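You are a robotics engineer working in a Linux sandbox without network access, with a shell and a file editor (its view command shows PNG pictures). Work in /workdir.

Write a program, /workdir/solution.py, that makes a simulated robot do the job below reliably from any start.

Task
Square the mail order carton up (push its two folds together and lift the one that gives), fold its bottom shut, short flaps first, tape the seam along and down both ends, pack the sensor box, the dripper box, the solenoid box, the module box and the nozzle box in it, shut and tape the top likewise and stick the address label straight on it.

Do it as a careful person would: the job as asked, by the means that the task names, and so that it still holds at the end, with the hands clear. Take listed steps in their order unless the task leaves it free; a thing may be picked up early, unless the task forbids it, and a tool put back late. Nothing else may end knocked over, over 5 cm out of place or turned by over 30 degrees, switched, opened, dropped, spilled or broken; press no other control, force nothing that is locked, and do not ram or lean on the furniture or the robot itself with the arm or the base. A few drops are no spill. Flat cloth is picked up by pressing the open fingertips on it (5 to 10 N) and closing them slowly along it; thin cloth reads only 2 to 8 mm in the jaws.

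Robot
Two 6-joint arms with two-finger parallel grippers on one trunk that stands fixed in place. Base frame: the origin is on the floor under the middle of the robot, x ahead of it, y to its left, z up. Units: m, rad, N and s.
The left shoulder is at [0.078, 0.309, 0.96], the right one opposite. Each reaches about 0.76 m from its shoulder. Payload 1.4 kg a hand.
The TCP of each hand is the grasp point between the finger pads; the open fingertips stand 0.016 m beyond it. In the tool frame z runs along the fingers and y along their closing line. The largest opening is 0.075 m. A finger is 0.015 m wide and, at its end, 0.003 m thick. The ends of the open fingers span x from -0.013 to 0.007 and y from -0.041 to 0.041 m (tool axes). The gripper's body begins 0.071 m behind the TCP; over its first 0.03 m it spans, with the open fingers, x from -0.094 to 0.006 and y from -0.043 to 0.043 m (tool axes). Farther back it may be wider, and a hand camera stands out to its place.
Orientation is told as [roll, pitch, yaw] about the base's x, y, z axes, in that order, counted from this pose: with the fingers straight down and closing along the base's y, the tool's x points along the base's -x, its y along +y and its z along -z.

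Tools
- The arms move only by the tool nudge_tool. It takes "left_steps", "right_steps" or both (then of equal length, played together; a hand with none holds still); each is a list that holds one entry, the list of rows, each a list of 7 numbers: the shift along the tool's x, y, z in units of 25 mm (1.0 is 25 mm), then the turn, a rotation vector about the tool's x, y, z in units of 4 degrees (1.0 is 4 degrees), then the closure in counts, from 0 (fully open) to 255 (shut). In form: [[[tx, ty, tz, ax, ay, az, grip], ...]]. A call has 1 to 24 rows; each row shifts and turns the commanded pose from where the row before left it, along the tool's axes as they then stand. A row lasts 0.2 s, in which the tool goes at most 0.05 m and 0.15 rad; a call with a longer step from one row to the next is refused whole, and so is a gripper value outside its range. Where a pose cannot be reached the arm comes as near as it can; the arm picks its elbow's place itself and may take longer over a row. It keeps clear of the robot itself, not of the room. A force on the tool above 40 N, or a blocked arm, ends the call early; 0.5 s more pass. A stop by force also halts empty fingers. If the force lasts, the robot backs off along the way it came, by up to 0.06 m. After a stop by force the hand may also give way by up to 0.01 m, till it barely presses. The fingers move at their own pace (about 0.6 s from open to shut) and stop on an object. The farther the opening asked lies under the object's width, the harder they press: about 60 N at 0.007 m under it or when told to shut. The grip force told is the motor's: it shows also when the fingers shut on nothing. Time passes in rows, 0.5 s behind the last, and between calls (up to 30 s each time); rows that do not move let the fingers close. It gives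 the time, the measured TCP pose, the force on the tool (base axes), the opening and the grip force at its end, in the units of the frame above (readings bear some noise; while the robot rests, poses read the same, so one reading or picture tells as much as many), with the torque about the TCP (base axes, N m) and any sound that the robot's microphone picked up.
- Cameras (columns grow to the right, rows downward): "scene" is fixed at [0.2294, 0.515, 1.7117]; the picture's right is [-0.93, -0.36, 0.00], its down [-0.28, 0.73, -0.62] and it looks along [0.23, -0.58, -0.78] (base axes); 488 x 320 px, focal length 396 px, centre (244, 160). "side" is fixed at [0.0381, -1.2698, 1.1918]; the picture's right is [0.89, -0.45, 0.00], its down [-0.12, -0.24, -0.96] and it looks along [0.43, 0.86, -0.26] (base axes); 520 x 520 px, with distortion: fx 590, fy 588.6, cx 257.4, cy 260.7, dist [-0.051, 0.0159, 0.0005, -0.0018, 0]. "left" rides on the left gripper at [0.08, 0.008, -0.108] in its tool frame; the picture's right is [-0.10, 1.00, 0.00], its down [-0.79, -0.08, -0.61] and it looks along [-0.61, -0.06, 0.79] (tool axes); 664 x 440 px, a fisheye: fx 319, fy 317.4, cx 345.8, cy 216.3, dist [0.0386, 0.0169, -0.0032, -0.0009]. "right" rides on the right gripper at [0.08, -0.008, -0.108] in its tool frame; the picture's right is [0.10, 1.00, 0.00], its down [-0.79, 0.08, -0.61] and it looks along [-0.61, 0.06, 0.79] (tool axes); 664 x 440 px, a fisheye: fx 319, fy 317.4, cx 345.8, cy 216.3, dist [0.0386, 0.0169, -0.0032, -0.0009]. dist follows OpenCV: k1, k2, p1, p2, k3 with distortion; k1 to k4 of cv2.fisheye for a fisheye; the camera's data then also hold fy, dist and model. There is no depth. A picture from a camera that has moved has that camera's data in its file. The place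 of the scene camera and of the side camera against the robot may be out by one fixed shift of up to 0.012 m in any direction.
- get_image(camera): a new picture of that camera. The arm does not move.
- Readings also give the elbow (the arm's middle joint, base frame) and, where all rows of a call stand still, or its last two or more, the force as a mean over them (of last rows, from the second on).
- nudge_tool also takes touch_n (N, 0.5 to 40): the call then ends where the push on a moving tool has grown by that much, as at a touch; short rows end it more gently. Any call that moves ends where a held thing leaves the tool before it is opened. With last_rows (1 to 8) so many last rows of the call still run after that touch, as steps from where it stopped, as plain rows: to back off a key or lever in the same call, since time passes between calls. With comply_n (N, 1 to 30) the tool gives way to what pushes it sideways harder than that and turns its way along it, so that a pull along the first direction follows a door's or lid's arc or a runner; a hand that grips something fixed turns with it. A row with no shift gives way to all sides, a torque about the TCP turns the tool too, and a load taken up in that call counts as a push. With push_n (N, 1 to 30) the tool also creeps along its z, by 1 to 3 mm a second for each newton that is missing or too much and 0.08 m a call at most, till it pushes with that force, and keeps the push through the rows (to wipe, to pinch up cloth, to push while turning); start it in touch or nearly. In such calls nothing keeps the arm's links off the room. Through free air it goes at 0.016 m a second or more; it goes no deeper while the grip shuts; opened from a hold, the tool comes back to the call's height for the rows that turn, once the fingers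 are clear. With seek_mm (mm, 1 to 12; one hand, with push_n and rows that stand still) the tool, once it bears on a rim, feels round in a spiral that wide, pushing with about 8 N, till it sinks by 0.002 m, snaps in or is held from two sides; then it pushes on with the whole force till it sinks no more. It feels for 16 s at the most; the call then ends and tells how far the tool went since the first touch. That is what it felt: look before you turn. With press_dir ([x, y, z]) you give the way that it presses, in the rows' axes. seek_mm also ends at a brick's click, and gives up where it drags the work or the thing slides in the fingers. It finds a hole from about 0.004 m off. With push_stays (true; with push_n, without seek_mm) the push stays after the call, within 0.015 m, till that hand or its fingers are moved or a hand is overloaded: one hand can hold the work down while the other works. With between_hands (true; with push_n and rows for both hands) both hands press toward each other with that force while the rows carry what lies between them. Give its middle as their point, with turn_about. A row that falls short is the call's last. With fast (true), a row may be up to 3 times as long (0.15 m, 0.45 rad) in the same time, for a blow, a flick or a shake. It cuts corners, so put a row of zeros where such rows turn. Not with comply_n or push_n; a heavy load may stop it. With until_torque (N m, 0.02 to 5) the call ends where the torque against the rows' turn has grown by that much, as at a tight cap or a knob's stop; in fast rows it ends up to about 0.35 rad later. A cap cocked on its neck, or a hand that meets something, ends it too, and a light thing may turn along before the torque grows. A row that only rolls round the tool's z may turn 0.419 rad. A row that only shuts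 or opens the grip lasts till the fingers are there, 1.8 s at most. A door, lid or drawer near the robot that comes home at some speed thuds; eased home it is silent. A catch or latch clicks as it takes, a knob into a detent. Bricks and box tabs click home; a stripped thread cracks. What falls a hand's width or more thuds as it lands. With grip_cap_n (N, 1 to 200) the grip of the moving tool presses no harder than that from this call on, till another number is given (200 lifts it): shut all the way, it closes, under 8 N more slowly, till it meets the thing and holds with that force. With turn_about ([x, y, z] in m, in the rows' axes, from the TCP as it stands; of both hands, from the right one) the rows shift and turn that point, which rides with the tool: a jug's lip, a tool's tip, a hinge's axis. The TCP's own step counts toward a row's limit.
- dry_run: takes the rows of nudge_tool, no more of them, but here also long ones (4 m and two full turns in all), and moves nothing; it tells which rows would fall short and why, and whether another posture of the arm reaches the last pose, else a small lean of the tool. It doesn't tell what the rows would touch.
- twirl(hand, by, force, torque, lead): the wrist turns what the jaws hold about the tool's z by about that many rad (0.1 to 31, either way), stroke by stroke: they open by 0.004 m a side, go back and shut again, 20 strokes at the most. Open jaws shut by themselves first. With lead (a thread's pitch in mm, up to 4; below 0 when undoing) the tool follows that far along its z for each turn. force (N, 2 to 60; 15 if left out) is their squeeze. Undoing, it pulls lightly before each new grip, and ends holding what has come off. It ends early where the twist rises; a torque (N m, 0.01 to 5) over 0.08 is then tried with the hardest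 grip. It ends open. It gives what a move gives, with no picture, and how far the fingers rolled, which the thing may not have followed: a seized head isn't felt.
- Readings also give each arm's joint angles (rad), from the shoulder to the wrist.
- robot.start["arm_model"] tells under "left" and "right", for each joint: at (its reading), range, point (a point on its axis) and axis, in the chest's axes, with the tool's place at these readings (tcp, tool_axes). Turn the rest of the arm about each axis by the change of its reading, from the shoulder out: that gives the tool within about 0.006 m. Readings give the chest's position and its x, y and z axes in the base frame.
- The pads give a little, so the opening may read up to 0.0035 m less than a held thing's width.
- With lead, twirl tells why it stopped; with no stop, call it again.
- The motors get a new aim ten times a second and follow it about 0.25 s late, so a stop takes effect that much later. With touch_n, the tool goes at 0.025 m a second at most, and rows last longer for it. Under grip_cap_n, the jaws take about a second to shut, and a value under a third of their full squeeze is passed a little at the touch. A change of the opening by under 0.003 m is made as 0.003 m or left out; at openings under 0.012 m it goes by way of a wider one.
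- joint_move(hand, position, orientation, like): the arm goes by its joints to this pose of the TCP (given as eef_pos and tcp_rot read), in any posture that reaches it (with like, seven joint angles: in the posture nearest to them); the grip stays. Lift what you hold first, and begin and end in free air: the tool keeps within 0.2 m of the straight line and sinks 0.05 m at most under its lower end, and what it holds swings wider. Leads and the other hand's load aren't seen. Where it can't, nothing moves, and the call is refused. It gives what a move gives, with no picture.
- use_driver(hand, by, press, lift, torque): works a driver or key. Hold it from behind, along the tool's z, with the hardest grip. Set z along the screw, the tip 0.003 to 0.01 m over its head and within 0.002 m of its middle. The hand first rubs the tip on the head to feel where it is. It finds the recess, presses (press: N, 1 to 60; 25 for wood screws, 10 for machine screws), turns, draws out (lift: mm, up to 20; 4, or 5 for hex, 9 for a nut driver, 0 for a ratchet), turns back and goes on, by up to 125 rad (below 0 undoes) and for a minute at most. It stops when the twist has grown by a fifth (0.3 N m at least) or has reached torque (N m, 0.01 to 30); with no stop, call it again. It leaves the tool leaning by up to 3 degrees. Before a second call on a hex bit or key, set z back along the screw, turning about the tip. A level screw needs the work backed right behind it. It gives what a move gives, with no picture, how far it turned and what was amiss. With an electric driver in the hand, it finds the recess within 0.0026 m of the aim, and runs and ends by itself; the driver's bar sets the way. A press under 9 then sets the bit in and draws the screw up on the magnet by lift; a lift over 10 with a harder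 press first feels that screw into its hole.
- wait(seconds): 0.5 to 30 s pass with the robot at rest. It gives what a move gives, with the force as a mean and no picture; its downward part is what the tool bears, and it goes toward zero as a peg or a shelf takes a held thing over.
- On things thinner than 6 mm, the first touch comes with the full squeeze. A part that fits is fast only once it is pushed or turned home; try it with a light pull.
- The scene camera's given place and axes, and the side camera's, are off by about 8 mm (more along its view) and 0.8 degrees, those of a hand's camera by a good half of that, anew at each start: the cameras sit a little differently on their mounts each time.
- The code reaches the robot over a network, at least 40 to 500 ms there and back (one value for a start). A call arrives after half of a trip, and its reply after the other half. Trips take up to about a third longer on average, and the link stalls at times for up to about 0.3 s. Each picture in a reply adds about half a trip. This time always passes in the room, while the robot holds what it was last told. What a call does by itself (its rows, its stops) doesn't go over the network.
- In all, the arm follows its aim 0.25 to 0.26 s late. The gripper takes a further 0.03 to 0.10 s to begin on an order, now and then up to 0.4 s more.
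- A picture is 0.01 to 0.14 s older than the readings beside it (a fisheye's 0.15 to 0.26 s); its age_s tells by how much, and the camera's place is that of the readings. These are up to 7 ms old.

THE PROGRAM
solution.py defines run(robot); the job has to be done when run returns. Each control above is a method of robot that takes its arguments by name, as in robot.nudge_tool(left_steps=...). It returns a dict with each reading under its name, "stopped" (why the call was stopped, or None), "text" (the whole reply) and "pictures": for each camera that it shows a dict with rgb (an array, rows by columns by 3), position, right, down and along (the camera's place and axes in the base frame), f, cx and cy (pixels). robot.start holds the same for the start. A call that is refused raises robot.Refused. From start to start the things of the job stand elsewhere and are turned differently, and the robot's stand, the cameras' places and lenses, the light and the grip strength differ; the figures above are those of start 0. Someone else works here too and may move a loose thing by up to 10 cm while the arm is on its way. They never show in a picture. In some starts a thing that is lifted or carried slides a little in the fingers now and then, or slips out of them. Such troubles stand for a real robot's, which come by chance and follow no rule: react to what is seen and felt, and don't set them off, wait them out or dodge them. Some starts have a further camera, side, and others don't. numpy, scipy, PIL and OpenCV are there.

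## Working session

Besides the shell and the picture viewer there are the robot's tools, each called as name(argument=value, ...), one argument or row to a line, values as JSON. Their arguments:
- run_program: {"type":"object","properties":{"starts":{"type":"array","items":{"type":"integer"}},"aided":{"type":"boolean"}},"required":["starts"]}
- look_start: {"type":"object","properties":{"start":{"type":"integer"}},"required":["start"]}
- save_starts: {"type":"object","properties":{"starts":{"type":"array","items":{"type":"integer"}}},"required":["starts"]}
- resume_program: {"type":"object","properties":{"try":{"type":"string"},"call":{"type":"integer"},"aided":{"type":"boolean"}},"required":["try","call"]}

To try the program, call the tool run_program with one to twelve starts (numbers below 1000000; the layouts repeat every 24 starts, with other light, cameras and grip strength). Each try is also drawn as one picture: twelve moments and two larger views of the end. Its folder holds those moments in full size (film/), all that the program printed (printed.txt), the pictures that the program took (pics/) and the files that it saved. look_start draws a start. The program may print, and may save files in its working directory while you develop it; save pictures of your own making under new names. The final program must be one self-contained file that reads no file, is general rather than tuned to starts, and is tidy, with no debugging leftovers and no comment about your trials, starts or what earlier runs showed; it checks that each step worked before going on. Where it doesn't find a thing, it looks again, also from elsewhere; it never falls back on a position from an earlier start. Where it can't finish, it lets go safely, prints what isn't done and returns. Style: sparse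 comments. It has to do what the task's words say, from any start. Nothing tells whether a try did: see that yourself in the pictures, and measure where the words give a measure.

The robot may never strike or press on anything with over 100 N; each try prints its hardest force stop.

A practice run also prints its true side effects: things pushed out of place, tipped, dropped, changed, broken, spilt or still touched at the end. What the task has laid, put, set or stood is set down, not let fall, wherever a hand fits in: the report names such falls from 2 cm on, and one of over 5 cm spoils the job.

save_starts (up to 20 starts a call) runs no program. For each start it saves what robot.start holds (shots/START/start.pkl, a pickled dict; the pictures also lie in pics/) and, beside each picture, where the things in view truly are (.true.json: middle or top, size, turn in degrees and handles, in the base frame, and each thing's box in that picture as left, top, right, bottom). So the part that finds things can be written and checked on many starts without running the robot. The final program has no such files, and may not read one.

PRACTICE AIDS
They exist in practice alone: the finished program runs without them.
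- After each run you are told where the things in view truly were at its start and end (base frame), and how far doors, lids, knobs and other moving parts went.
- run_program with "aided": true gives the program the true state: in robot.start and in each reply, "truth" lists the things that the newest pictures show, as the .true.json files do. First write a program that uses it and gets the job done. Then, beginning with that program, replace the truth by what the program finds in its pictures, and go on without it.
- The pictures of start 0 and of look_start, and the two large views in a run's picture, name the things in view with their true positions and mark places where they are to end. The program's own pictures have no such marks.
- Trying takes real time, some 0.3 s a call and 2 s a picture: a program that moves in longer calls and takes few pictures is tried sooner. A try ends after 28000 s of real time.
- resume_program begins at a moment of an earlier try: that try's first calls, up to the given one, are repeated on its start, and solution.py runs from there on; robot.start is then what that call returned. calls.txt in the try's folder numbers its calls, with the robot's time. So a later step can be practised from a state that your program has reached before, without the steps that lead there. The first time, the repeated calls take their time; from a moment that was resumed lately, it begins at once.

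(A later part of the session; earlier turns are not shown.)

```bash
cd /workdir && ls && wc src/*.py && cat mk.sh && cat src/base.py src/kin.py src/cam.py src/carton.py
```

```text
exp1.py
exp10.py
exp11.py
exp12.py
exp13.py
exp14.py
exp15.py
exp16.py
exp17.py
exp18.py
exp19.py
exp2.py
exp20.py
exp21.py
exp22.py
exp23.py
exp24.py
exp25.py
exp26.py
exp3.py
exp4.py
exp5.py
exp6.py
exp7.py
exp8.py
exp9.py
last.sh
lg.sh
mk.sh
mont.py
pics
runs
shots
solution.py
src
start0
tmp
    80    871   5990 src/aid.py
   398   2507  20001 src/arm.py
    92    258   1770 src/base.py
    52    291   2349 src/cam.py
    80    484   3319 src/carton.py
    88    507   4940 src/dev.py
   280   1873  15596 src/eyes.py
  1008   6753  54304 src/job.py
    68    471   2737 src/kin.py
   334   2506  18949 src/see.py
  2480  16521 129955 total
#!/bin/bash
cd /workdir; cat src/base.py src/kin.py src/cam.py src/carton.py src/see.py src/arm.py src/eyes.py src/aid.py src/job.py src/dev.py $1 > solution.py; python3 -c "import solution"
import collections
import itertools
import math

import cv2
import numpy as np
from scipy.optimize import least_squares
from scipy.spatial.transform import Rotation as Rot

D2R = math.pi / 180
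EX, EY, EZ = np.eye(3)
DOWN = np.diag([-1.0, 1.0, -1.0])


class Failed(Exception):
    pass


def norm(v):
    return np.linalg.norm(v, axis=-1)


def unit(v):
    v = np.asarray(v, float)
    return v / norm(v)[..., None]


def rotv(v):
    return cv2.Rodrigues(np.asarray(v, float))[0]


def logr(R):
    return Rot.from_matrix(R).as_rotvec()


def turn(axis, angle):
    angle = np.asarray(angle, float)
    R = np.zeros(angle.shape + (3, 3))
    i, j = (axis + 1) % 3, (axis + 2) % 3
    R[..., axis, axis] = 1
    R[..., i, i] = R[..., j, j] = np.cos(angle)
    R[..., j, i] = np.sin(angle)
    R[..., i, j] = -R[..., j, i]
    return R


def rx(a):
    return turn(0, a)


def ry(a):
    return turn(1, a)


def rz(a):
    return turn(2, a)


def pose(p, R=np.eye(3)):
    p = np.asarray(p, float)
    T = np.zeros(np.broadcast_shapes(p.shape[:-1], R.shape[:-2]) + (4, 4))
    T[..., :3, :3], T[..., :3, 3], T[..., 3, 3] = R, p, 1
    return T


def inv(T):
    R = np.swapaxes(T[..., :3, :3], -1, -2)
    return pose(-(R @ T[..., :3, 3:])[..., 0], R)


def apply(T, p):
    return np.asarray(p, float) @ T[:3, :3].T + T[:3, 3]


def small(x):
    return pose(x[:3], rotv(x[3:6]))


def between(A, B, t):
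    return pose(A[:3, 3] + (B[:3, 3] - A[:3, 3]) * t, A[:3, :3] @ rotv(logr(A[:3, :3].T @ B[:3, :3]) * t))


def apart(A, B):
    return norm(A[:3, 3] - B[:3, 3]), norm(logr(A[:3, :3].T @ B[:3, :3]))


def wrap(a, period=2 * math.pi):
    return (a + period / 2) % period - period / 2


def grid(*axes):
    return np.array(list(itertools.product(*axes)), float).T


# ---------------------------------------------------------------- kinematics
SIDE = {"left": 1.0, "right": -1.0}
UPPER, FORE, FORE_UP, WRIST, HAND, HAND_OFF, TIP = 0.264, 0.245, 0.06, 0.074, 0.1663, 0.044, 0.016
Q_LO = np.array([-2.5, -1.536, -1.30, -3.107, -1.536, -2.059])
Q_HI = np.array([2.5, 2.059, 1.484, -0.035, 1.536, 2.059])


def joints_of(hand, angles):
    a, s = angles, -SIDE[hand]
    return np.array([s * a[0], a[1], a[3] - math.pi / 2, a[4] - math.pi / 2, s * (a[5] - math.pi / 2), s * a[6]])


def chain(hand, q):
    """Points on the six joint axes, the axes, and the tool pose."""
    R0 = rz(q[..., 0])
    R1 = R0 @ ry(q[..., 1])
    R2 = R1 @ ry(q[..., 2])
    R3 = R2 @ ry(q[..., 3])
    R = R3 @ rx(-q[..., 4]) @ rz(-q[..., 5]) @ DOWN
    p0 = np.array([0.06, 0.3 * SIDE[hand], 0.96]) + 0 * R0[..., 0]
    p1 = p0 + 0.02 * R0[..., 0]
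    p2 = p1 + UPPER * R1[..., 2]
    p3 = p2 + FORE * R2[..., 0] + FORE_UP * R2[..., 2]
    p4 = p3 - WRIST * R3[..., 2]
    n = R0[..., 1]
    return (np.stack([p0, p1, p2, p3, p4, p4], -2), np.stack([R0[..., 2], n, n, n, -R3[..., 0], R[..., 2]], -2),
            pose(p4 + HAND * R[..., 2] + HAND_OFF * R[..., 0], R))


def fk(hand, q):
    return chain(hand, q)[2]


def ik(hand, T):
    """Joint angles for a tool pose, and how much farther the arm could stretch."""
    R = T[..., :3, :3]
    w = T[..., :3, 3] - HAND * R[..., 2] - HAND_OFF * R[..., 0] - [0.06, 0.3 * SIDE[hand], 0.96]
    q0 = np.arctan2(w[..., 1], w[..., 0])
    M = rz(-q0) @ R @ DOWN
    tilt = wrap(np.arctan2(M[..., 0, 2], M[..., 2, 2]) + 1) - 1
    q4 = np.arcsin(np.clip(M[..., 1, 2], -1, 1))
    q5 = -np.arctan2(M[..., 1, 0], M[..., 1, 1])
    r = np.hypot(w[..., 0], w[..., 1]) - 0.02 + WRIST * np.sin(tilt)
    z = w[..., 2] + WRIST * np.cos(tilt)
    fore, d = math.hypot(FORE, FORE_UP), np.hypot(r, z)
    bend = np.arccos(np.clip((d * d - UPPER ** 2 - fore ** 2) / (2 * UPPER * fore), -1, 1))
    q1 = np.arctan2(r, z) - np.arctan2(fore * np.sin(bend), UPPER + fore * np.cos(bend))
    q2 = bend - math.atan2(FORE, FORE_UP)
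    return np.stack([q0, q1, q2, tilt - q1 - q2, q4, q5], -1), UPPER + fore - d


def frame(z, x=None, y=None):
    """Tool axes with the fingers along z and the x (or y) axis as near as can be to the given one."""
    z = unit(z)
    y = unit(np.cross(z, x if y is None else np.cross(y, z)))
    z = z + 0 * y
    return np.stack([np.cross(y, z), y, z], -1)


def aimed(heading, lean, roll=0.0):
    """Tool axes that lean from straight down toward a heading, rolled from the camera's being underneath."""
    return rz(heading) @ ry(-np.asarray(lean, float)) @ DOWN @ rz(roll)


def tip_pose(tip, R):
    return pose(np.asarray(tip, float) - TIP * R[..., 2], R)


# ---------------------------------------------------------------- cameras
class View:
    """One picture with its camera model; T is the camera's pose (x right, y down, z along)."""

    def __init__(self, pic):
        self.rgb = pic["rgb"]
        self.size = np.array(self.rgb.shape[1::-1])
        self.f = np.array([pic["f"], pic.get("fy", pic["f"])], float)
        self.c = np.array([pic["cx"], pic["cy"]], float)
        self.model = pic.get("model")
        self.dist = np.array(pic.get("dist", [0] * 5), float)
        u, _, vt = np.linalg.svd(np.array([pic["right"], pic["down"], pic["along"]], float).T)
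        self.T = pose(pic["position"], u @ vt)

    def _bend(self, th):
        k, t2 = self.dist, th * th
        return th * (1 + t2 * (k[0] + t2 * (k[1] + t2 * (k[2] + t2 * k[3]))))

    def project(self, pts, T=None):
        T = self.T if T is None else T
        p = (np.asarray(pts, float) - T[:3, 3]) @ T[:3, :3]
        if self.model == "fisheye":
            r = np.hypot(p[..., 0], p[..., 1]) + 1e-12
            xy = p[..., :2] * (self._bend(np.minimum(np.arctan2(r, p[..., 2]), 1.7)) / r)[..., None]
        else:
            xy = p[..., :2] / np.maximum(p[..., 2:], 1e-3)
            r2 = np.minimum((xy ** 2).sum(-1, keepdims=True), 2.0)
            xy = xy * (1 + r2 * (self.dist[0] + r2 * self.dist[1]))
        return xy * self.f + self.c

    def rays(self, uv):
        xy = (np.asarray(uv, float) - self.c) / self.f
        if self.model == "fisheye":
            rd = np.linalg.norm(xy, axis=-1, keepdims=True) + 1e-12
            th = rd.copy()
            for _ in range(8):
                th = th * rd / self._bend(th)
            d = np.concatenate([xy / rd * np.sin(th), np.cos(th)], -1)
        else:
            und = xy
            for _ in range(5):
                r2 = (und ** 2).sum(-1, keepdims=True)
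                und = xy / (1 + r2 * (self.dist[0] + r2 * self.dist[1]))
            d = np.concatenate([und, np.ones_like(und[..., :1])], -1)
            d /= np.linalg.norm(d, axis=-1, keepdims=True)
        return d @ self.T[:3, :3].T

    def sample(self, img, uv):
        uv = np.asarray(uv, np.float32).reshape(-1, uv.shape[-2], 2) if uv.size else np.zeros((1, 1, 2), np.float32)
        return cv2.remap(img, uv[..., 0], uv[..., 1], cv2.INTER_LINEAR, borderMode=cv2.BORDER_REPLICATE)


# ---------------------------------------------------------------- the carton's shape
TABLE = 0.74
LONG, WIDE, CARD = 0.24, 0.17, 0.0035
HIGH_LONG, HIGH_SHORT, FLAP, SLOT = 0.0505, 0.047, 0.0865, 0.002
WALLS = ("front", "right", "back", "left")


def wall_frames(shear):
    """Wall frames in the carton's frame: x from bottom to top, z inward, origin on the card's mid-plane."""
    c, s = math.cos(shear), math.sin(shear)
    corners = np.array([[0, LONG / 2, 0], [0, -LONG / 2, 0], [0, -LONG / 2 - WIDE * c, WIDE * s],
                        [0, LONG / 2 - WIDE * c, WIDE * s]]) + [0, 0, CARD / 2]
    frames = []
    for i, turn in enumerate((0, -shear, math.pi, math.pi - shear)):
        R = rx(turn)
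        frames.append(pose((corners[i] + corners[(i + 1) % 4]) / 2 - R[:, 2] * CARD / 2, R))
    return frames


def carton_plates(T, shear, bottom, top):
    """Poses and half sizes of the four walls, the four bottom flaps and the four top flaps."""
    poses, halves = [None] * 12, [None] * 12
    for i, W in enumerate(wall_frames(shear)):
        W = T @ W
        high, half = (HIGH_SHORT, WIDE / 2) if i % 2 else (HIGH_LONG, LONG / 2)
        poses[i], halves[i] = W, (high, half, CARD / 2)
        for k, end, angle in ((4, -1, bottom[i]), (8, 1, top[i])):
            R = ry(-end * angle)
            poses[k + i] = W @ pose(np.array([end * high, 0, 0]) + end * FLAP / 2 * R[:, 0], R)
            halves[k + i] = (FLAP / 2, half - SLOT, CARD / 2)
    return np.array(poses), np.array(halves)


class Carton:
    """Its frame lies in the front wall: x runs from bottom to top, y along the seams, z toward the back wall."""

    def __init__(self, T, shear=2 * D2R, flaps=np.zeros((2, 4))):
        self.T, self.shear, self.flaps = T, shear, np.array(flaps, float)

    def but(self, **changes):
        return Carton(**{"T": self.T, "shear": self.shear, "flaps": self.flaps, **changes})

    def plates(self):
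        return carton_plates(self.T, self.shear, *self.flaps)

    def boxes(self, without=()):
        return [box for i, box in enumerate(zip(*self.plates())) if i not in without]

    @property
    def middle(self):
        return self.T @ pose([0, -WIDE / 2 * math.cos(self.shear), CARD / 2 + WIDE / 2 * math.sin(self.shear)])

    def folded(self, end, walls, angle):
        flaps = self.flaps.copy()
        flaps[end, list(walls)] = angle
        return self.but(flaps=flaps)

    def on_flap(self, end, wall, radius, along=0.0, off=0.0):
        """A point on the outer face of a flap, counted from its crease."""
        return apply(self.plates()[0][4 + 4 * end + wall], [(2 * end - 1) * (radius - FLAP / 2), along, -CARD / 2 - off])

    @property
    def upper(self):
        return int(self.T[2, 0] > 0)

    @property
    def stands(self):
        return bool(abs(self.T[2, 0]) > 0.7)

    def toppled(self):
        """The carton as it would rest, where it is, on a long wall, a short wall and either end."""
        for T in (*inv(np.array(wall_frames(self.shear)[:2])), *pose(np.zeros(3), ry([math.pi / 2, -math.pi / 2]))):
            c = self.but(T=T)
            low = min(P[2, 3] - np.abs(P[2, :3]) @ half for P, half in c.boxes())
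            yield c.but(T=pose([*(self.middle - c.middle)[:2, 3], TABLE - low]) @ T)

    def moved(self, M):
        self.T = M @ self.T
```

```bash
cd /workdir && cat src/arm.py
```

```text
# ---------------------------------------------------------------- arms
LEADS = np.array([[0.0] * 6, [0.006, 0.025, 0.017, 0.022, 0.018, 0.016], [-0.006, -0.028, -0.027, -0.023, -0.018, -0.016]])
FINE = np.array([0.0015, 0.0015, 0.002, 0.003, 0.004, 0.006])
STIFF = np.array([80.0, 80.0, 80.0, 10.0, 10.0, 10.0])
# calibration: joint zeros, camera mount, sag per N m, gear play, arm mount
CAL_MEAN = np.r_[np.zeros(12), 0, 0.0004, 0.0004, 0.008, 0.012, 0, -0.003, -0.001, -0.0006, -0.0013, -0.0017, -0.0015,
                 0, 0, -0.003, -0.002, -0.015, 0]
CAL_SIGMA = np.r_[0.008, 0.02, 0.025, 0.05, 0.035, 0.06, [0.003] * 3, [0.005] * 3, 1e-4, 0.0008, 0.001, 0.002, 0.003,
                  1e-4, [0.0007] * 6, [0.012] * 2, 0.005, 0.004, 0.008, 0.002]
# spheres (x, y, z, radius) that fill a finger, counted from its pad, and the rest of the hand
FINGER = np.array([[0, 0.002, 0.012, 0.004], [-0.003, 0.003, -0.002, 0.007], [-0.008, 0.006, -0.02, 0.011],
                   [-0.014, 0.008, -0.037, 0.014], [-0.009, 0.011, -0.055, 0.014], [-0.036, 0.008, -0.052, 0.015],
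                   [-0.06, 0.006, -0.058, 0.012], [-0.084, 0.004, -0.061, 0.010]])
FINGER_HULL = np.array([[x, y * w, -0.074] for x, w in ((0.005, 0.024), (-0.094, 0.01)) for y in (-1, 1)])
PALM = np.array([[x, y, -0.083, 0.02] for x in (-0.012, -0.044, -0.076) for y in (-0.026, 0.026)]
                + [[-0.044, 0, z, 0.033] for z in (-0.11, -0.14, -0.172)]
                + [[0.01, 0, -0.13, 0.01], [0.045, 0, -0.128, 0.01], [0.088, 0, -0.122, 0.02]])
TRUNK = [(pose([0.045, 0, 0.865]), np.array([0.13, 0.425, 0.045])), (pose([-0.04, 0, 1.3]), np.array([0.05, 0.05, 0.45]))]


def camera_mount(hand):
    s = SIDE[hand]
    along = unit([-0.609, -0.0595 * s, 0.791])
    return pose([0.0797, 0.0083 * s, -0.108], frame(along, x=[-0.0975 * s, 0.9952, 0.0005]))


def load_torques(points, axes, at, force):
    return (np.cross(axes, at[..., None, :] - points) * force).sum(-1)


def weight_torques(hand, q, load=None):
    """Joint torques from the arm's own weight and from a held load (mass, place in the tool's frame)."""
    pts, axes, T = chain(hand, q)
    p1, p2, p3, p4 = np.moveaxis(pts, -2, 0)[1:5]
    parts = [(1, (p1 + p2) / 2, 1.0), (2, p2 * 0.55 + p3 * 0.45, 1.0), (3, (p3 + p4) / 2, 0.45), (4, p4, 0.4),
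             (5, p4 + T[..., :3, 2] * 0.07, 0.65)]
    if load:
        parts.append((5, T[..., :3, 3] + T[..., :3, :3] @ load[1], load[0]))
    return sum(load_torques(pts, axes, p, -9.81 * m * EZ) * (np.arange(6) <= j) for j, p, m in parts)


def arm_mount(hand, cal):
    base = pose([0.06, 0.3 * SIDE[hand], 0.92])
    return base @ small(cal[24:30]) @ inv(base)


def true_pose(hand, cal, q, tau, play):
    return arm_mount(hand, cal) @ fk(hand, q + cal[:6] + cal[12:18] * tau + cal[18:24] * play)


class Arm:
    def __init__(self, hand):
        self.hand, self.side = hand, SIDE[hand]
        self.base = np.array([0.06, 0.3 * self.side, 0.96])
        self.cal = CAL_MEAN.copy()
        self.grip, self.gap = 0.0, 0.075
        self.load = self.push = self.holds = self.held = None
        self.point = TIP * EZ
        self.q = self.q_cmd = self.wanted = self.goal = None
        self.synced = False
        self.play, self.way = np.zeros(6), np.zeros(6, int)
        self.leads = LEADS.copy()
        self.force = np.zeros(3)

    def read(self, reply):
        q = joints_of(self.hand, reply[self.hand + "_joint angles"])
        if self.q is not None:
            self.play = np.clip(self.play + (q - self.q) / 0.004, -1, 1)
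        self.q = q
        self.gap = reply[self.hand + "_finger_gap"]
        self.force = np.array(reply[self.hand + "_contact_force"])

    def state(self):
        return self.q, weight_torques(self.hand, self.q, self.load) + self.push_torques(self.q), self.play

    def push_torques(self, q):
        if self.push is None:
            return 0.0
        pts, axes, T = chain(self.hand, q)
        return load_torques(pts, axes, T[..., :3, 3] + T[..., :3, :3] @ self.point, -self.push)

    def at(self, q):
        return true_pose(self.hand, self.cal, q, weight_torques(self.hand, q, self.load), 0.0)

    @property
    def T(self):
        return true_pose(self.hand, self.cal, *self.state())

    @property
    def tip(self):
        return apply(self.T, TIP * EZ)

    @property
    def mount(self):
        return camera_mount(self.hand) @ small(self.cal[6:12])

    def release(self):
        self.load = self.holds = self.held = None

    def heading(self, p):
        return math.atan2(p[1] - self.base[1], p[0] - self.base[0])

    def solve(self, T):
        """Joint readings at which the tool truly has this pose, and their margin to the limits."""
        q, stretch = ik(self.hand, inv(arm_mount(self.hand, self.cal)) @ T)
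        q = q - self.cal[:6] - self.cal[12:18] * (weight_torques(self.hand, q, self.load) + self.push_torques(q))
        return q, np.minimum(np.minimum(q - Q_LO, Q_HI - q).min(-1), 8 * (stretch - 0.004))

    def body(self, q, gap=None):
        """Centres and radii of spheres that fill the arm and what it holds; the fingertips come first."""
        pts, axes, T = chain(self.hand, q + self.cal[:6])
        finger = FINGER + [0, (self.gap if gap is None else gap) / 2, 0, 0]
        local = [np.stack([finger, finger * [1, -1, 1, 1]], 1).reshape(-1, 4), PALM]
        local = np.vstack(local + ([] if self.held is None else [self.held]))
        p1, p2, p3, p4 = np.moveaxis(pts, -2, 0)[1:5]
        knee = p2 + FORE_UP * unit(np.cross(p3 - p2, axes[..., 1, :]))
        links = [(p4 - 0.062 * axes[..., 4, :], 0.042), (p3, 0.046), (p2, 0.056), (knee, 0.046)]
        links += [(p3 + (knee - p3) * t, 0.032) for t in (0.2, 0.4, 0.6, 0.8)]
        links += [(p1 + (p2 - p1) * t, 0.045) for t in (0.25, 0.5, 0.75)]
        centres = np.concatenate([local[:, :3] @ np.swapaxes(T[..., :3, :3], -1, -2) + T[..., None, :3, 3],
                                  np.stack([p for p, _ in links], -2)], -2)
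        return apply(arm_mount(self.hand, self.cal), centres), np.r_[local[:, 3], [r for _, r in links]]

    def sag(self, q):
        return (weight_torques(self.hand, q, self.load) - weight_torques(self.hand, q) + self.push_torques(q)) / STIFF

    def commands(self, qs):
        """Motor aims that lead the wanted joint path by the friction's lag and by the give under load and push."""
        qs = np.array(qs)
        leads, here = [], self.q
        for q in qs:
            moves = np.abs(q - here) > FINE
            self.way = np.where(moves, np.sign(q - here), self.way).astype(int)
            here = np.where(moves, q, here)
            leads.append(self.leads[self.way, np.arange(6)])
        self.wanted = qs[-1]
        return np.clip(qs + leads - self.sag(qs), Q_LO + 0.005, Q_HI - 0.005)

    def learn(self, gain):
        """Corrects the leads by what a move through free air has left over."""
        self.leads[self.way, np.arange(6)] += gain * np.clip(self.wanted - self.q, -0.02, 0.02)
        self.leads = np.clip(self.leads, LEADS - 0.025, LEADS + 0.025)

    @property
    def astray(self):
        return bool(np.any(np.array(apart(fk(self.hand, self.wanted), fk(self.hand, self.q))) > [0.017, 0.06]))

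    @property
    def miss(self):
        return norm(apply(self.T, self.point) - apply(self.goal, self.point))


def closure(gap):
    return float(np.clip(255 * (1 - gap / 0.075), 0, 255))


def between_joints(a, b, t):
    return a + (b - a) * t


def box_distance(points, boxes):
    """Signed distance from points to the nearest of the boxes, given as pairs of pose and half sizes."""
    nearest = np.full(points.shape[:-1], 1.0)
    for T, half in boxes:
        d = np.abs((points - T[:3, 3]) @ T[:3, :3]) - half
        nearest = np.minimum(nearest, norm(np.maximum(d, 0)) + np.minimum(d.max(-1), 0))
    return nearest


class Robot:
    """Moves both arms along paths of true tool poses."""

    def __init__(self, link):
        self.link = link
        self.left, self.right = Arm("left"), Arm("right")
        self.arms = (self.left, self.right)
        self.rng = np.random.default_rng(0)
        self.snapped = False
        self.read(link.start)

    def other(self, arm):
        return self.right if arm is self.left else self.left

    def read(self, reply):
        for arm in self.arms:
            arm.read(reply)
        self.snapped |= "snap" in reply.get("text", "")
        return reply

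    def sync(self, arm):
        """Sets the motors' aim to where the arm is."""
        arm.push, arm.wanted = None, np.clip(arm.q, Q_LO + 0.01, Q_HI - 0.01)
        T = fk(arm.hand, arm.wanted - arm.sag(arm.wanted))
        angles = Rot.from_matrix(T[:3, :3] @ DOWN).as_euler("xyz")
        try:
            self.read(self.link.joint_move(hand=arm.hand, position=T[:3, 3].tolist(), orientation=angles.tolist()))
            arm.q_cmd, arm.synced = ik(arm.hand, T)[0], True
        except self.link.Refused:
            print('   sync refused')  #dev
            arm.q_cmd, arm.synced = arm.q, False
        arm.goal = arm.T

    def play(self, paths, hold=1, grips=None):
        """Plays joint paths of equal length, one entry a row."""
        aims = {arm: np.vstack([arm.q_cmd, arm.commands(qs)]) for arm, qs in paths.items()}
        count = len(next(iter(aims.values())))
        parts = np.ones(count - 1)
        for arm, qs in aims.items():
            T = fk(arm.hand, qs)
            D = inv(T[:-1]) @ T[1:]
            parts = np.maximum(parts, np.ceil(np.maximum(norm(D[:, :3, 3]) / 0.044, norm(logr(D[:, :3, :3])) / 0.13)))
        at = np.r_[np.concatenate([i + np.arange(n) / n for i, n in enumerate(parts)]), [count - 1] * (hold + 1)]
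        rows = {}
        for arm, qs in aims.items():
            aims[arm] = np.array([np.interp(at, np.arange(count), joint) for joint in qs.T]).T
            T = fk(arm.hand, aims[arm])
            D = inv(T[:-1]) @ T[1:]
            rows[arm] = np.c_[D[:, :3, 3] / 0.025, logr(D[:, :3, :3]) / (4 * D2R), np.full(len(D), arm.grip)]
            if grips and arm in grips:
                rows[arm][-hold - 2:, 6] = arm.grip = closure(grips[arm])
        for k in range(0, len(at) - 1, 24):
            reply = self.read(self.link.nudge_tool(**{a.hand + "_steps": [rows[a][k:k + 24].tolist()] for a in rows}))
            for arm in rows:
                arm.q_cmd = aims[arm][k + 1:k + 25][-1]
            if reply["stopped"] or "short" in reply["text"]:
                print("stopped:", reply["stopped"], [l[:200] for l in reply["text"].split("\n") if "short" in l], [(a.hand, a.q.round(2), a.force) for a in rows])  #dev
                for arm in self.arms:
                    self.sync(arm)
                raise Failed("a move was stopped")

    def follow(self, ways, speed=0.12, hold=1, grips=None):
        """Moves through tool poses on straight lines; two hands go through their lists in step."""
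        ways = {arm: [arm.goal, *np.reshape(w, (-1, 4, 4))] for arm, w in ways.items()}
        poses = {arm: [] for arm in ways}
        for i in range(1, max(len(w) for w in ways.values())):
            legs = {arm: (w[min(i, len(w)) - 1], w[min(i, len(w) - 1)]) for arm, w in ways.items()}
            n = max(1, *(math.ceil(max(d, a / 4) / speed / 0.2 - 0.1) for d, a in (apart(*g) for g in legs.values())))
            for arm, (A, B) in legs.items():
                poses[arm] += [between(A, B, (k + 1) / n) for k in range(n)]
        paths = {}
        for arm, w in poses.items():
            paths[arm], margin = arm.solve(np.array(w))
            if margin.min() < -0.2:
                raise Failed("a pose is out of the %s arm's reach" % arm.hand)
            if margin.min() < 0: print('   reach', arm.hand, margin.min().round(2), paths[arm][margin.argmin()])  #dev
        for arm, w in ways.items():
            arm.goal = w[-1]
        return self.play(paths, hold, grips)

    def settle(self, *arms, hold=2):
        """Takes up what is left between the tools and their goals."""
        return self.play({arm: [arm.solve(arm.goal)[0]] for arm in arms}, hold)

    def realign(self, arm):
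        """Clears what the motors' aim has strayed by."""
        print('   astray', self.link.n, arm.hand, np.round(apart(fk(arm.hand, arm.wanted), fk(arm.hand, arm.q)), 3), arm.wanted - arm.q, arm.force)  #dev
        goal = arm.goal
        self.sync(arm)
        arm.goal = goal

    def refine(self, *arms, within=0.0015):
        """Brings tools that touch nothing close to their goals."""
        for _ in range(3):
            arms = [arm for arm in arms if arm.miss > within]
            if not arms:
                break
            for arm in arms:
                if arm.astray:
                    self.realign(arm)
                else:
                    arm.learn(0.8)
            self.settle(*arms, hold=1)

    def jaws(self, gaps, **options):
        for arm, gap in gaps.items():
            arm.grip = closure(gap)
        self.read(self.link.nudge_tool(**{a.hand + "_steps": [[[0.0] * 6 + [a.grip]] * 2] for a in gaps}, **options))

    def rooms(self, arm, q, avoid, touch=(), gap=None, partner=True):
        """Room between each sphere of the arm and the boxes to avoid, those that its fingertips may touch, and the other arm."""
        centres, radii = arm.body(q, gap)
        far = box_distance(centres, avoid)
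        if len(avoid):
            hand = centres[..., :-11, :]
            own = np.minimum(norm(hand - arm.base + 0.01 * EZ) - 0.078, norm(hand[..., None, :] - centres[..., None, -3:, :]).min(-1) - 0.04)
            far[..., :-11] = np.minimum(far[..., :-11], own)
            far[..., :-3] = np.minimum(far[..., :-3], box_distance(centres[..., :-3, :], TRUNK))
        far[..., 4:] = np.minimum(far[..., 4:], box_distance(centres[..., 4:, :], touch) + 0.006)
        if partner is not False:
            other = self.other(arm)
            spots, size = other.body(other.q if partner is True else partner)
            d = (centres ** 2).sum(-1)[..., None] + (spots ** 2).sum(-1) - 2 * centres @ spots.T
            far = np.minimum(far, (np.sqrt(np.maximum(d, 0)) - size).min(-1) - 0.01)
        return far - radii

    def clearance(self, arm, q, avoid, touch=(), gap=None, partner=True):
        return self.rooms(arm, q, avoid, touch, gap, partner).min(-1)

    def rate(self, arm, options, avoid, touch=(), gap=None, partner=True, keep=600, cost=0.0):
        """Scores rows of tool poses by their worst joint margin and room; 1 is ample, below 0 won't do."""
        q, margin = arm.solve(options)
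        score = np.minimum(margin.min(-1) / 0.2, 1)
        best = np.argsort(cost - score)[:keep]
        best = best[score[best] > -0.5]
        room = np.full(len(score), -9.0)
        room[best] = self.clearance(arm, q[best], avoid, touch, gap, partner).min(-1) / 0.015
        return np.where(score > -0.5, np.minimum(score, room), score - 9)

    def choose(self, arm, options, avoid, touch=(), gap=None, partner=True, cost=0.0, what="a move"):
        score = self.rate(arm, options, avoid, touch, gap, partner, cost=cost)
        k = np.argmax(score - cost - 10 * (score < -0.3))
        if score[k] < 0.6: print('   tight', what, arm.hand, score[k].round(2), arm.solve(options[k])[1].min().round(2))  #dev
        if score[k] < -0.3:
            raise Failed("the %s arm has no posture for %s" % (arm.hand, what))
        return k

    def thread(self, arm, options, avoid, touch, gap, partner=None, cost=0.0, what="a move"):
        """Picks one tool pose for each waypoint, so that all have room and each lies near the one before."""
        layers = []
        for k, poses in enumerate(options):
            score = self.rate(arm, poses[:, None], avoid[k], touch[k], gap, False if partner is None else partner[k], 900)
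            price = np.broadcast_to(cost, options.shape[:2])[k] + 2 * (1 - score) ** 2
            best = np.argsort(price)[:400]
            q, total, back = arm.solve(poses[best])[0], price[best], None
            if layers:
                step = ((q[:, None] - layers[-1][1]) ** 2).sum(-1)
                sums = layers[-1][2] + 2 * step + 4 * step ** 2
                total, back = total + sums.min(1), sums.argmin(1)
            layers.append((best, q, total, back, score[best]))
        i, way, worst = layers[-1][2].argmin(), [], 1.0
        for poses, (best, _, _, back, score) in zip(options[::-1], layers[::-1]):
            way.append(poses[best[i]])
            worst, i = min(worst, score[i]), i if back is None else back[i]
        if worst < 0.3: print('   tight', what, arm.hand, round(worst, 2))  #dev
        if worst < -0.4:
            raise Failed("the %s arm has no posture for %s" % (arm.hand, what))
        return np.array(way[::-1])

    def route(self, arm, end, avoid, gap):
        """Joint waypoints to the end that keep clear of things, from two trees grown toward each other."""
        ends = np.array([arm.q, end])
        own = self.rooms(arm, ends, avoid, gap=gap)
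        if own[1].min() < -0.008:
            raise Failed("the %s arm's place is taken" % arm.hand)

        def advance(a, b):
            qs = a + (b - a) * np.linspace(0, 1, 3 + int(np.abs(b - a).max() / 0.05))[:, None]
            near = np.abs(qs[:, None] - ends).max(-1)[..., None]
            need = np.minimum(room, (np.minimum(own, room) - 0.003 + 0.05 * near).min(1))
            blocked = np.flatnonzero(np.any(self.rooms(arm, qs, avoid, gap=gap) < need, 1))
            return (b, True) if not len(blocked) else (qs[max(0, blocked[0] - 2)], False)

        def extend(tree, q):
            parent = min(tree, key=lambda node: norm(node[-1] - q))
            q, arrived = advance(parent[-1], q)
            if arrived or norm(q - parent[-1]) > 0.05:
                tree.append(parent + [q])
                return tree[-1], arrived
            return parent, False

        for room in (0.025, 0.016, 0.009, 0.003):
            if advance(*ends)[1]:
                return [end]
            trees = [[[q]] for q in ends]
            for i in range(300):
                side = i % 2
                q = between_joints(ends[side], ends[1 - side], self.rng.random() ** 2)
                q = q + self.rng.normal(size=6) * [0.3, 0.4, 0.4, 0.4, 0.3, 0.3] + [0, -0.3, 0, 0, 0, 0]
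                first = extend(trees[side], np.clip(q, Q_LO + 0.1, Q_HI - 0.1))[0]
                second, met = extend(trees[1 - side], first[-1])
                if met:
                    path = (first + second[-2::-1])[::1 - 2 * side]
                    for _ in range(40):
                        (j, s), (k, t) = (divmod(x, 1) for x in np.sort(self.rng.random(2)) * (len(path) - 1))
                        j, k = int(j), int(k)
                        a, b = between_joints(*path[j:j + 2], s), between_joints(*path[k:k + 2], t)
                        if k > j and advance(a, b)[1]:
                            path = path[:j + 1] + [a, b] + path[k + 1:]
                    return path[1:]
        raise Failed("the %s arm finds no free way" % arm.hand)

    def go(self, arm, T, avoid, gap=None, hold=1):
        """Moves to a tool pose by the joints, round whatever is in the way, the slower the nearer."""
        if arm.astray:
            self.realign(arm)
        end = np.clip(arm.solve(T)[0], Q_LO + 0.02, Q_HI - 0.02)
        corners = np.array([arm.q] + self.route(arm, end, avoid, arm.gap))
        path = np.vstack([*(np.linspace(a, b, 1 + int(norm(b - a) / 0.04), endpoint=False) for a, b in zip(corners, corners[1:])), end])
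        pace = np.clip(0.04 + 2.2 * self.clearance(arm, path[1:], avoid), 0.06, 0.14)
        rows = np.r_[0, np.cumsum(np.abs(np.diff(path, axis=0)).max(-1) / pace + 1e-6)]
        at = np.linspace(0, rows[-1], math.ceil(rows[-1]) + 1)[1:]
        arm.goal = T
        self.play({arm: np.array([np.interp(at, rows, joint) for joint in path.T]).T}, hold, None if gap is None else {arm: gap})
        if arm.astray:
            self.realign(arm)
            self.settle(arm)
```

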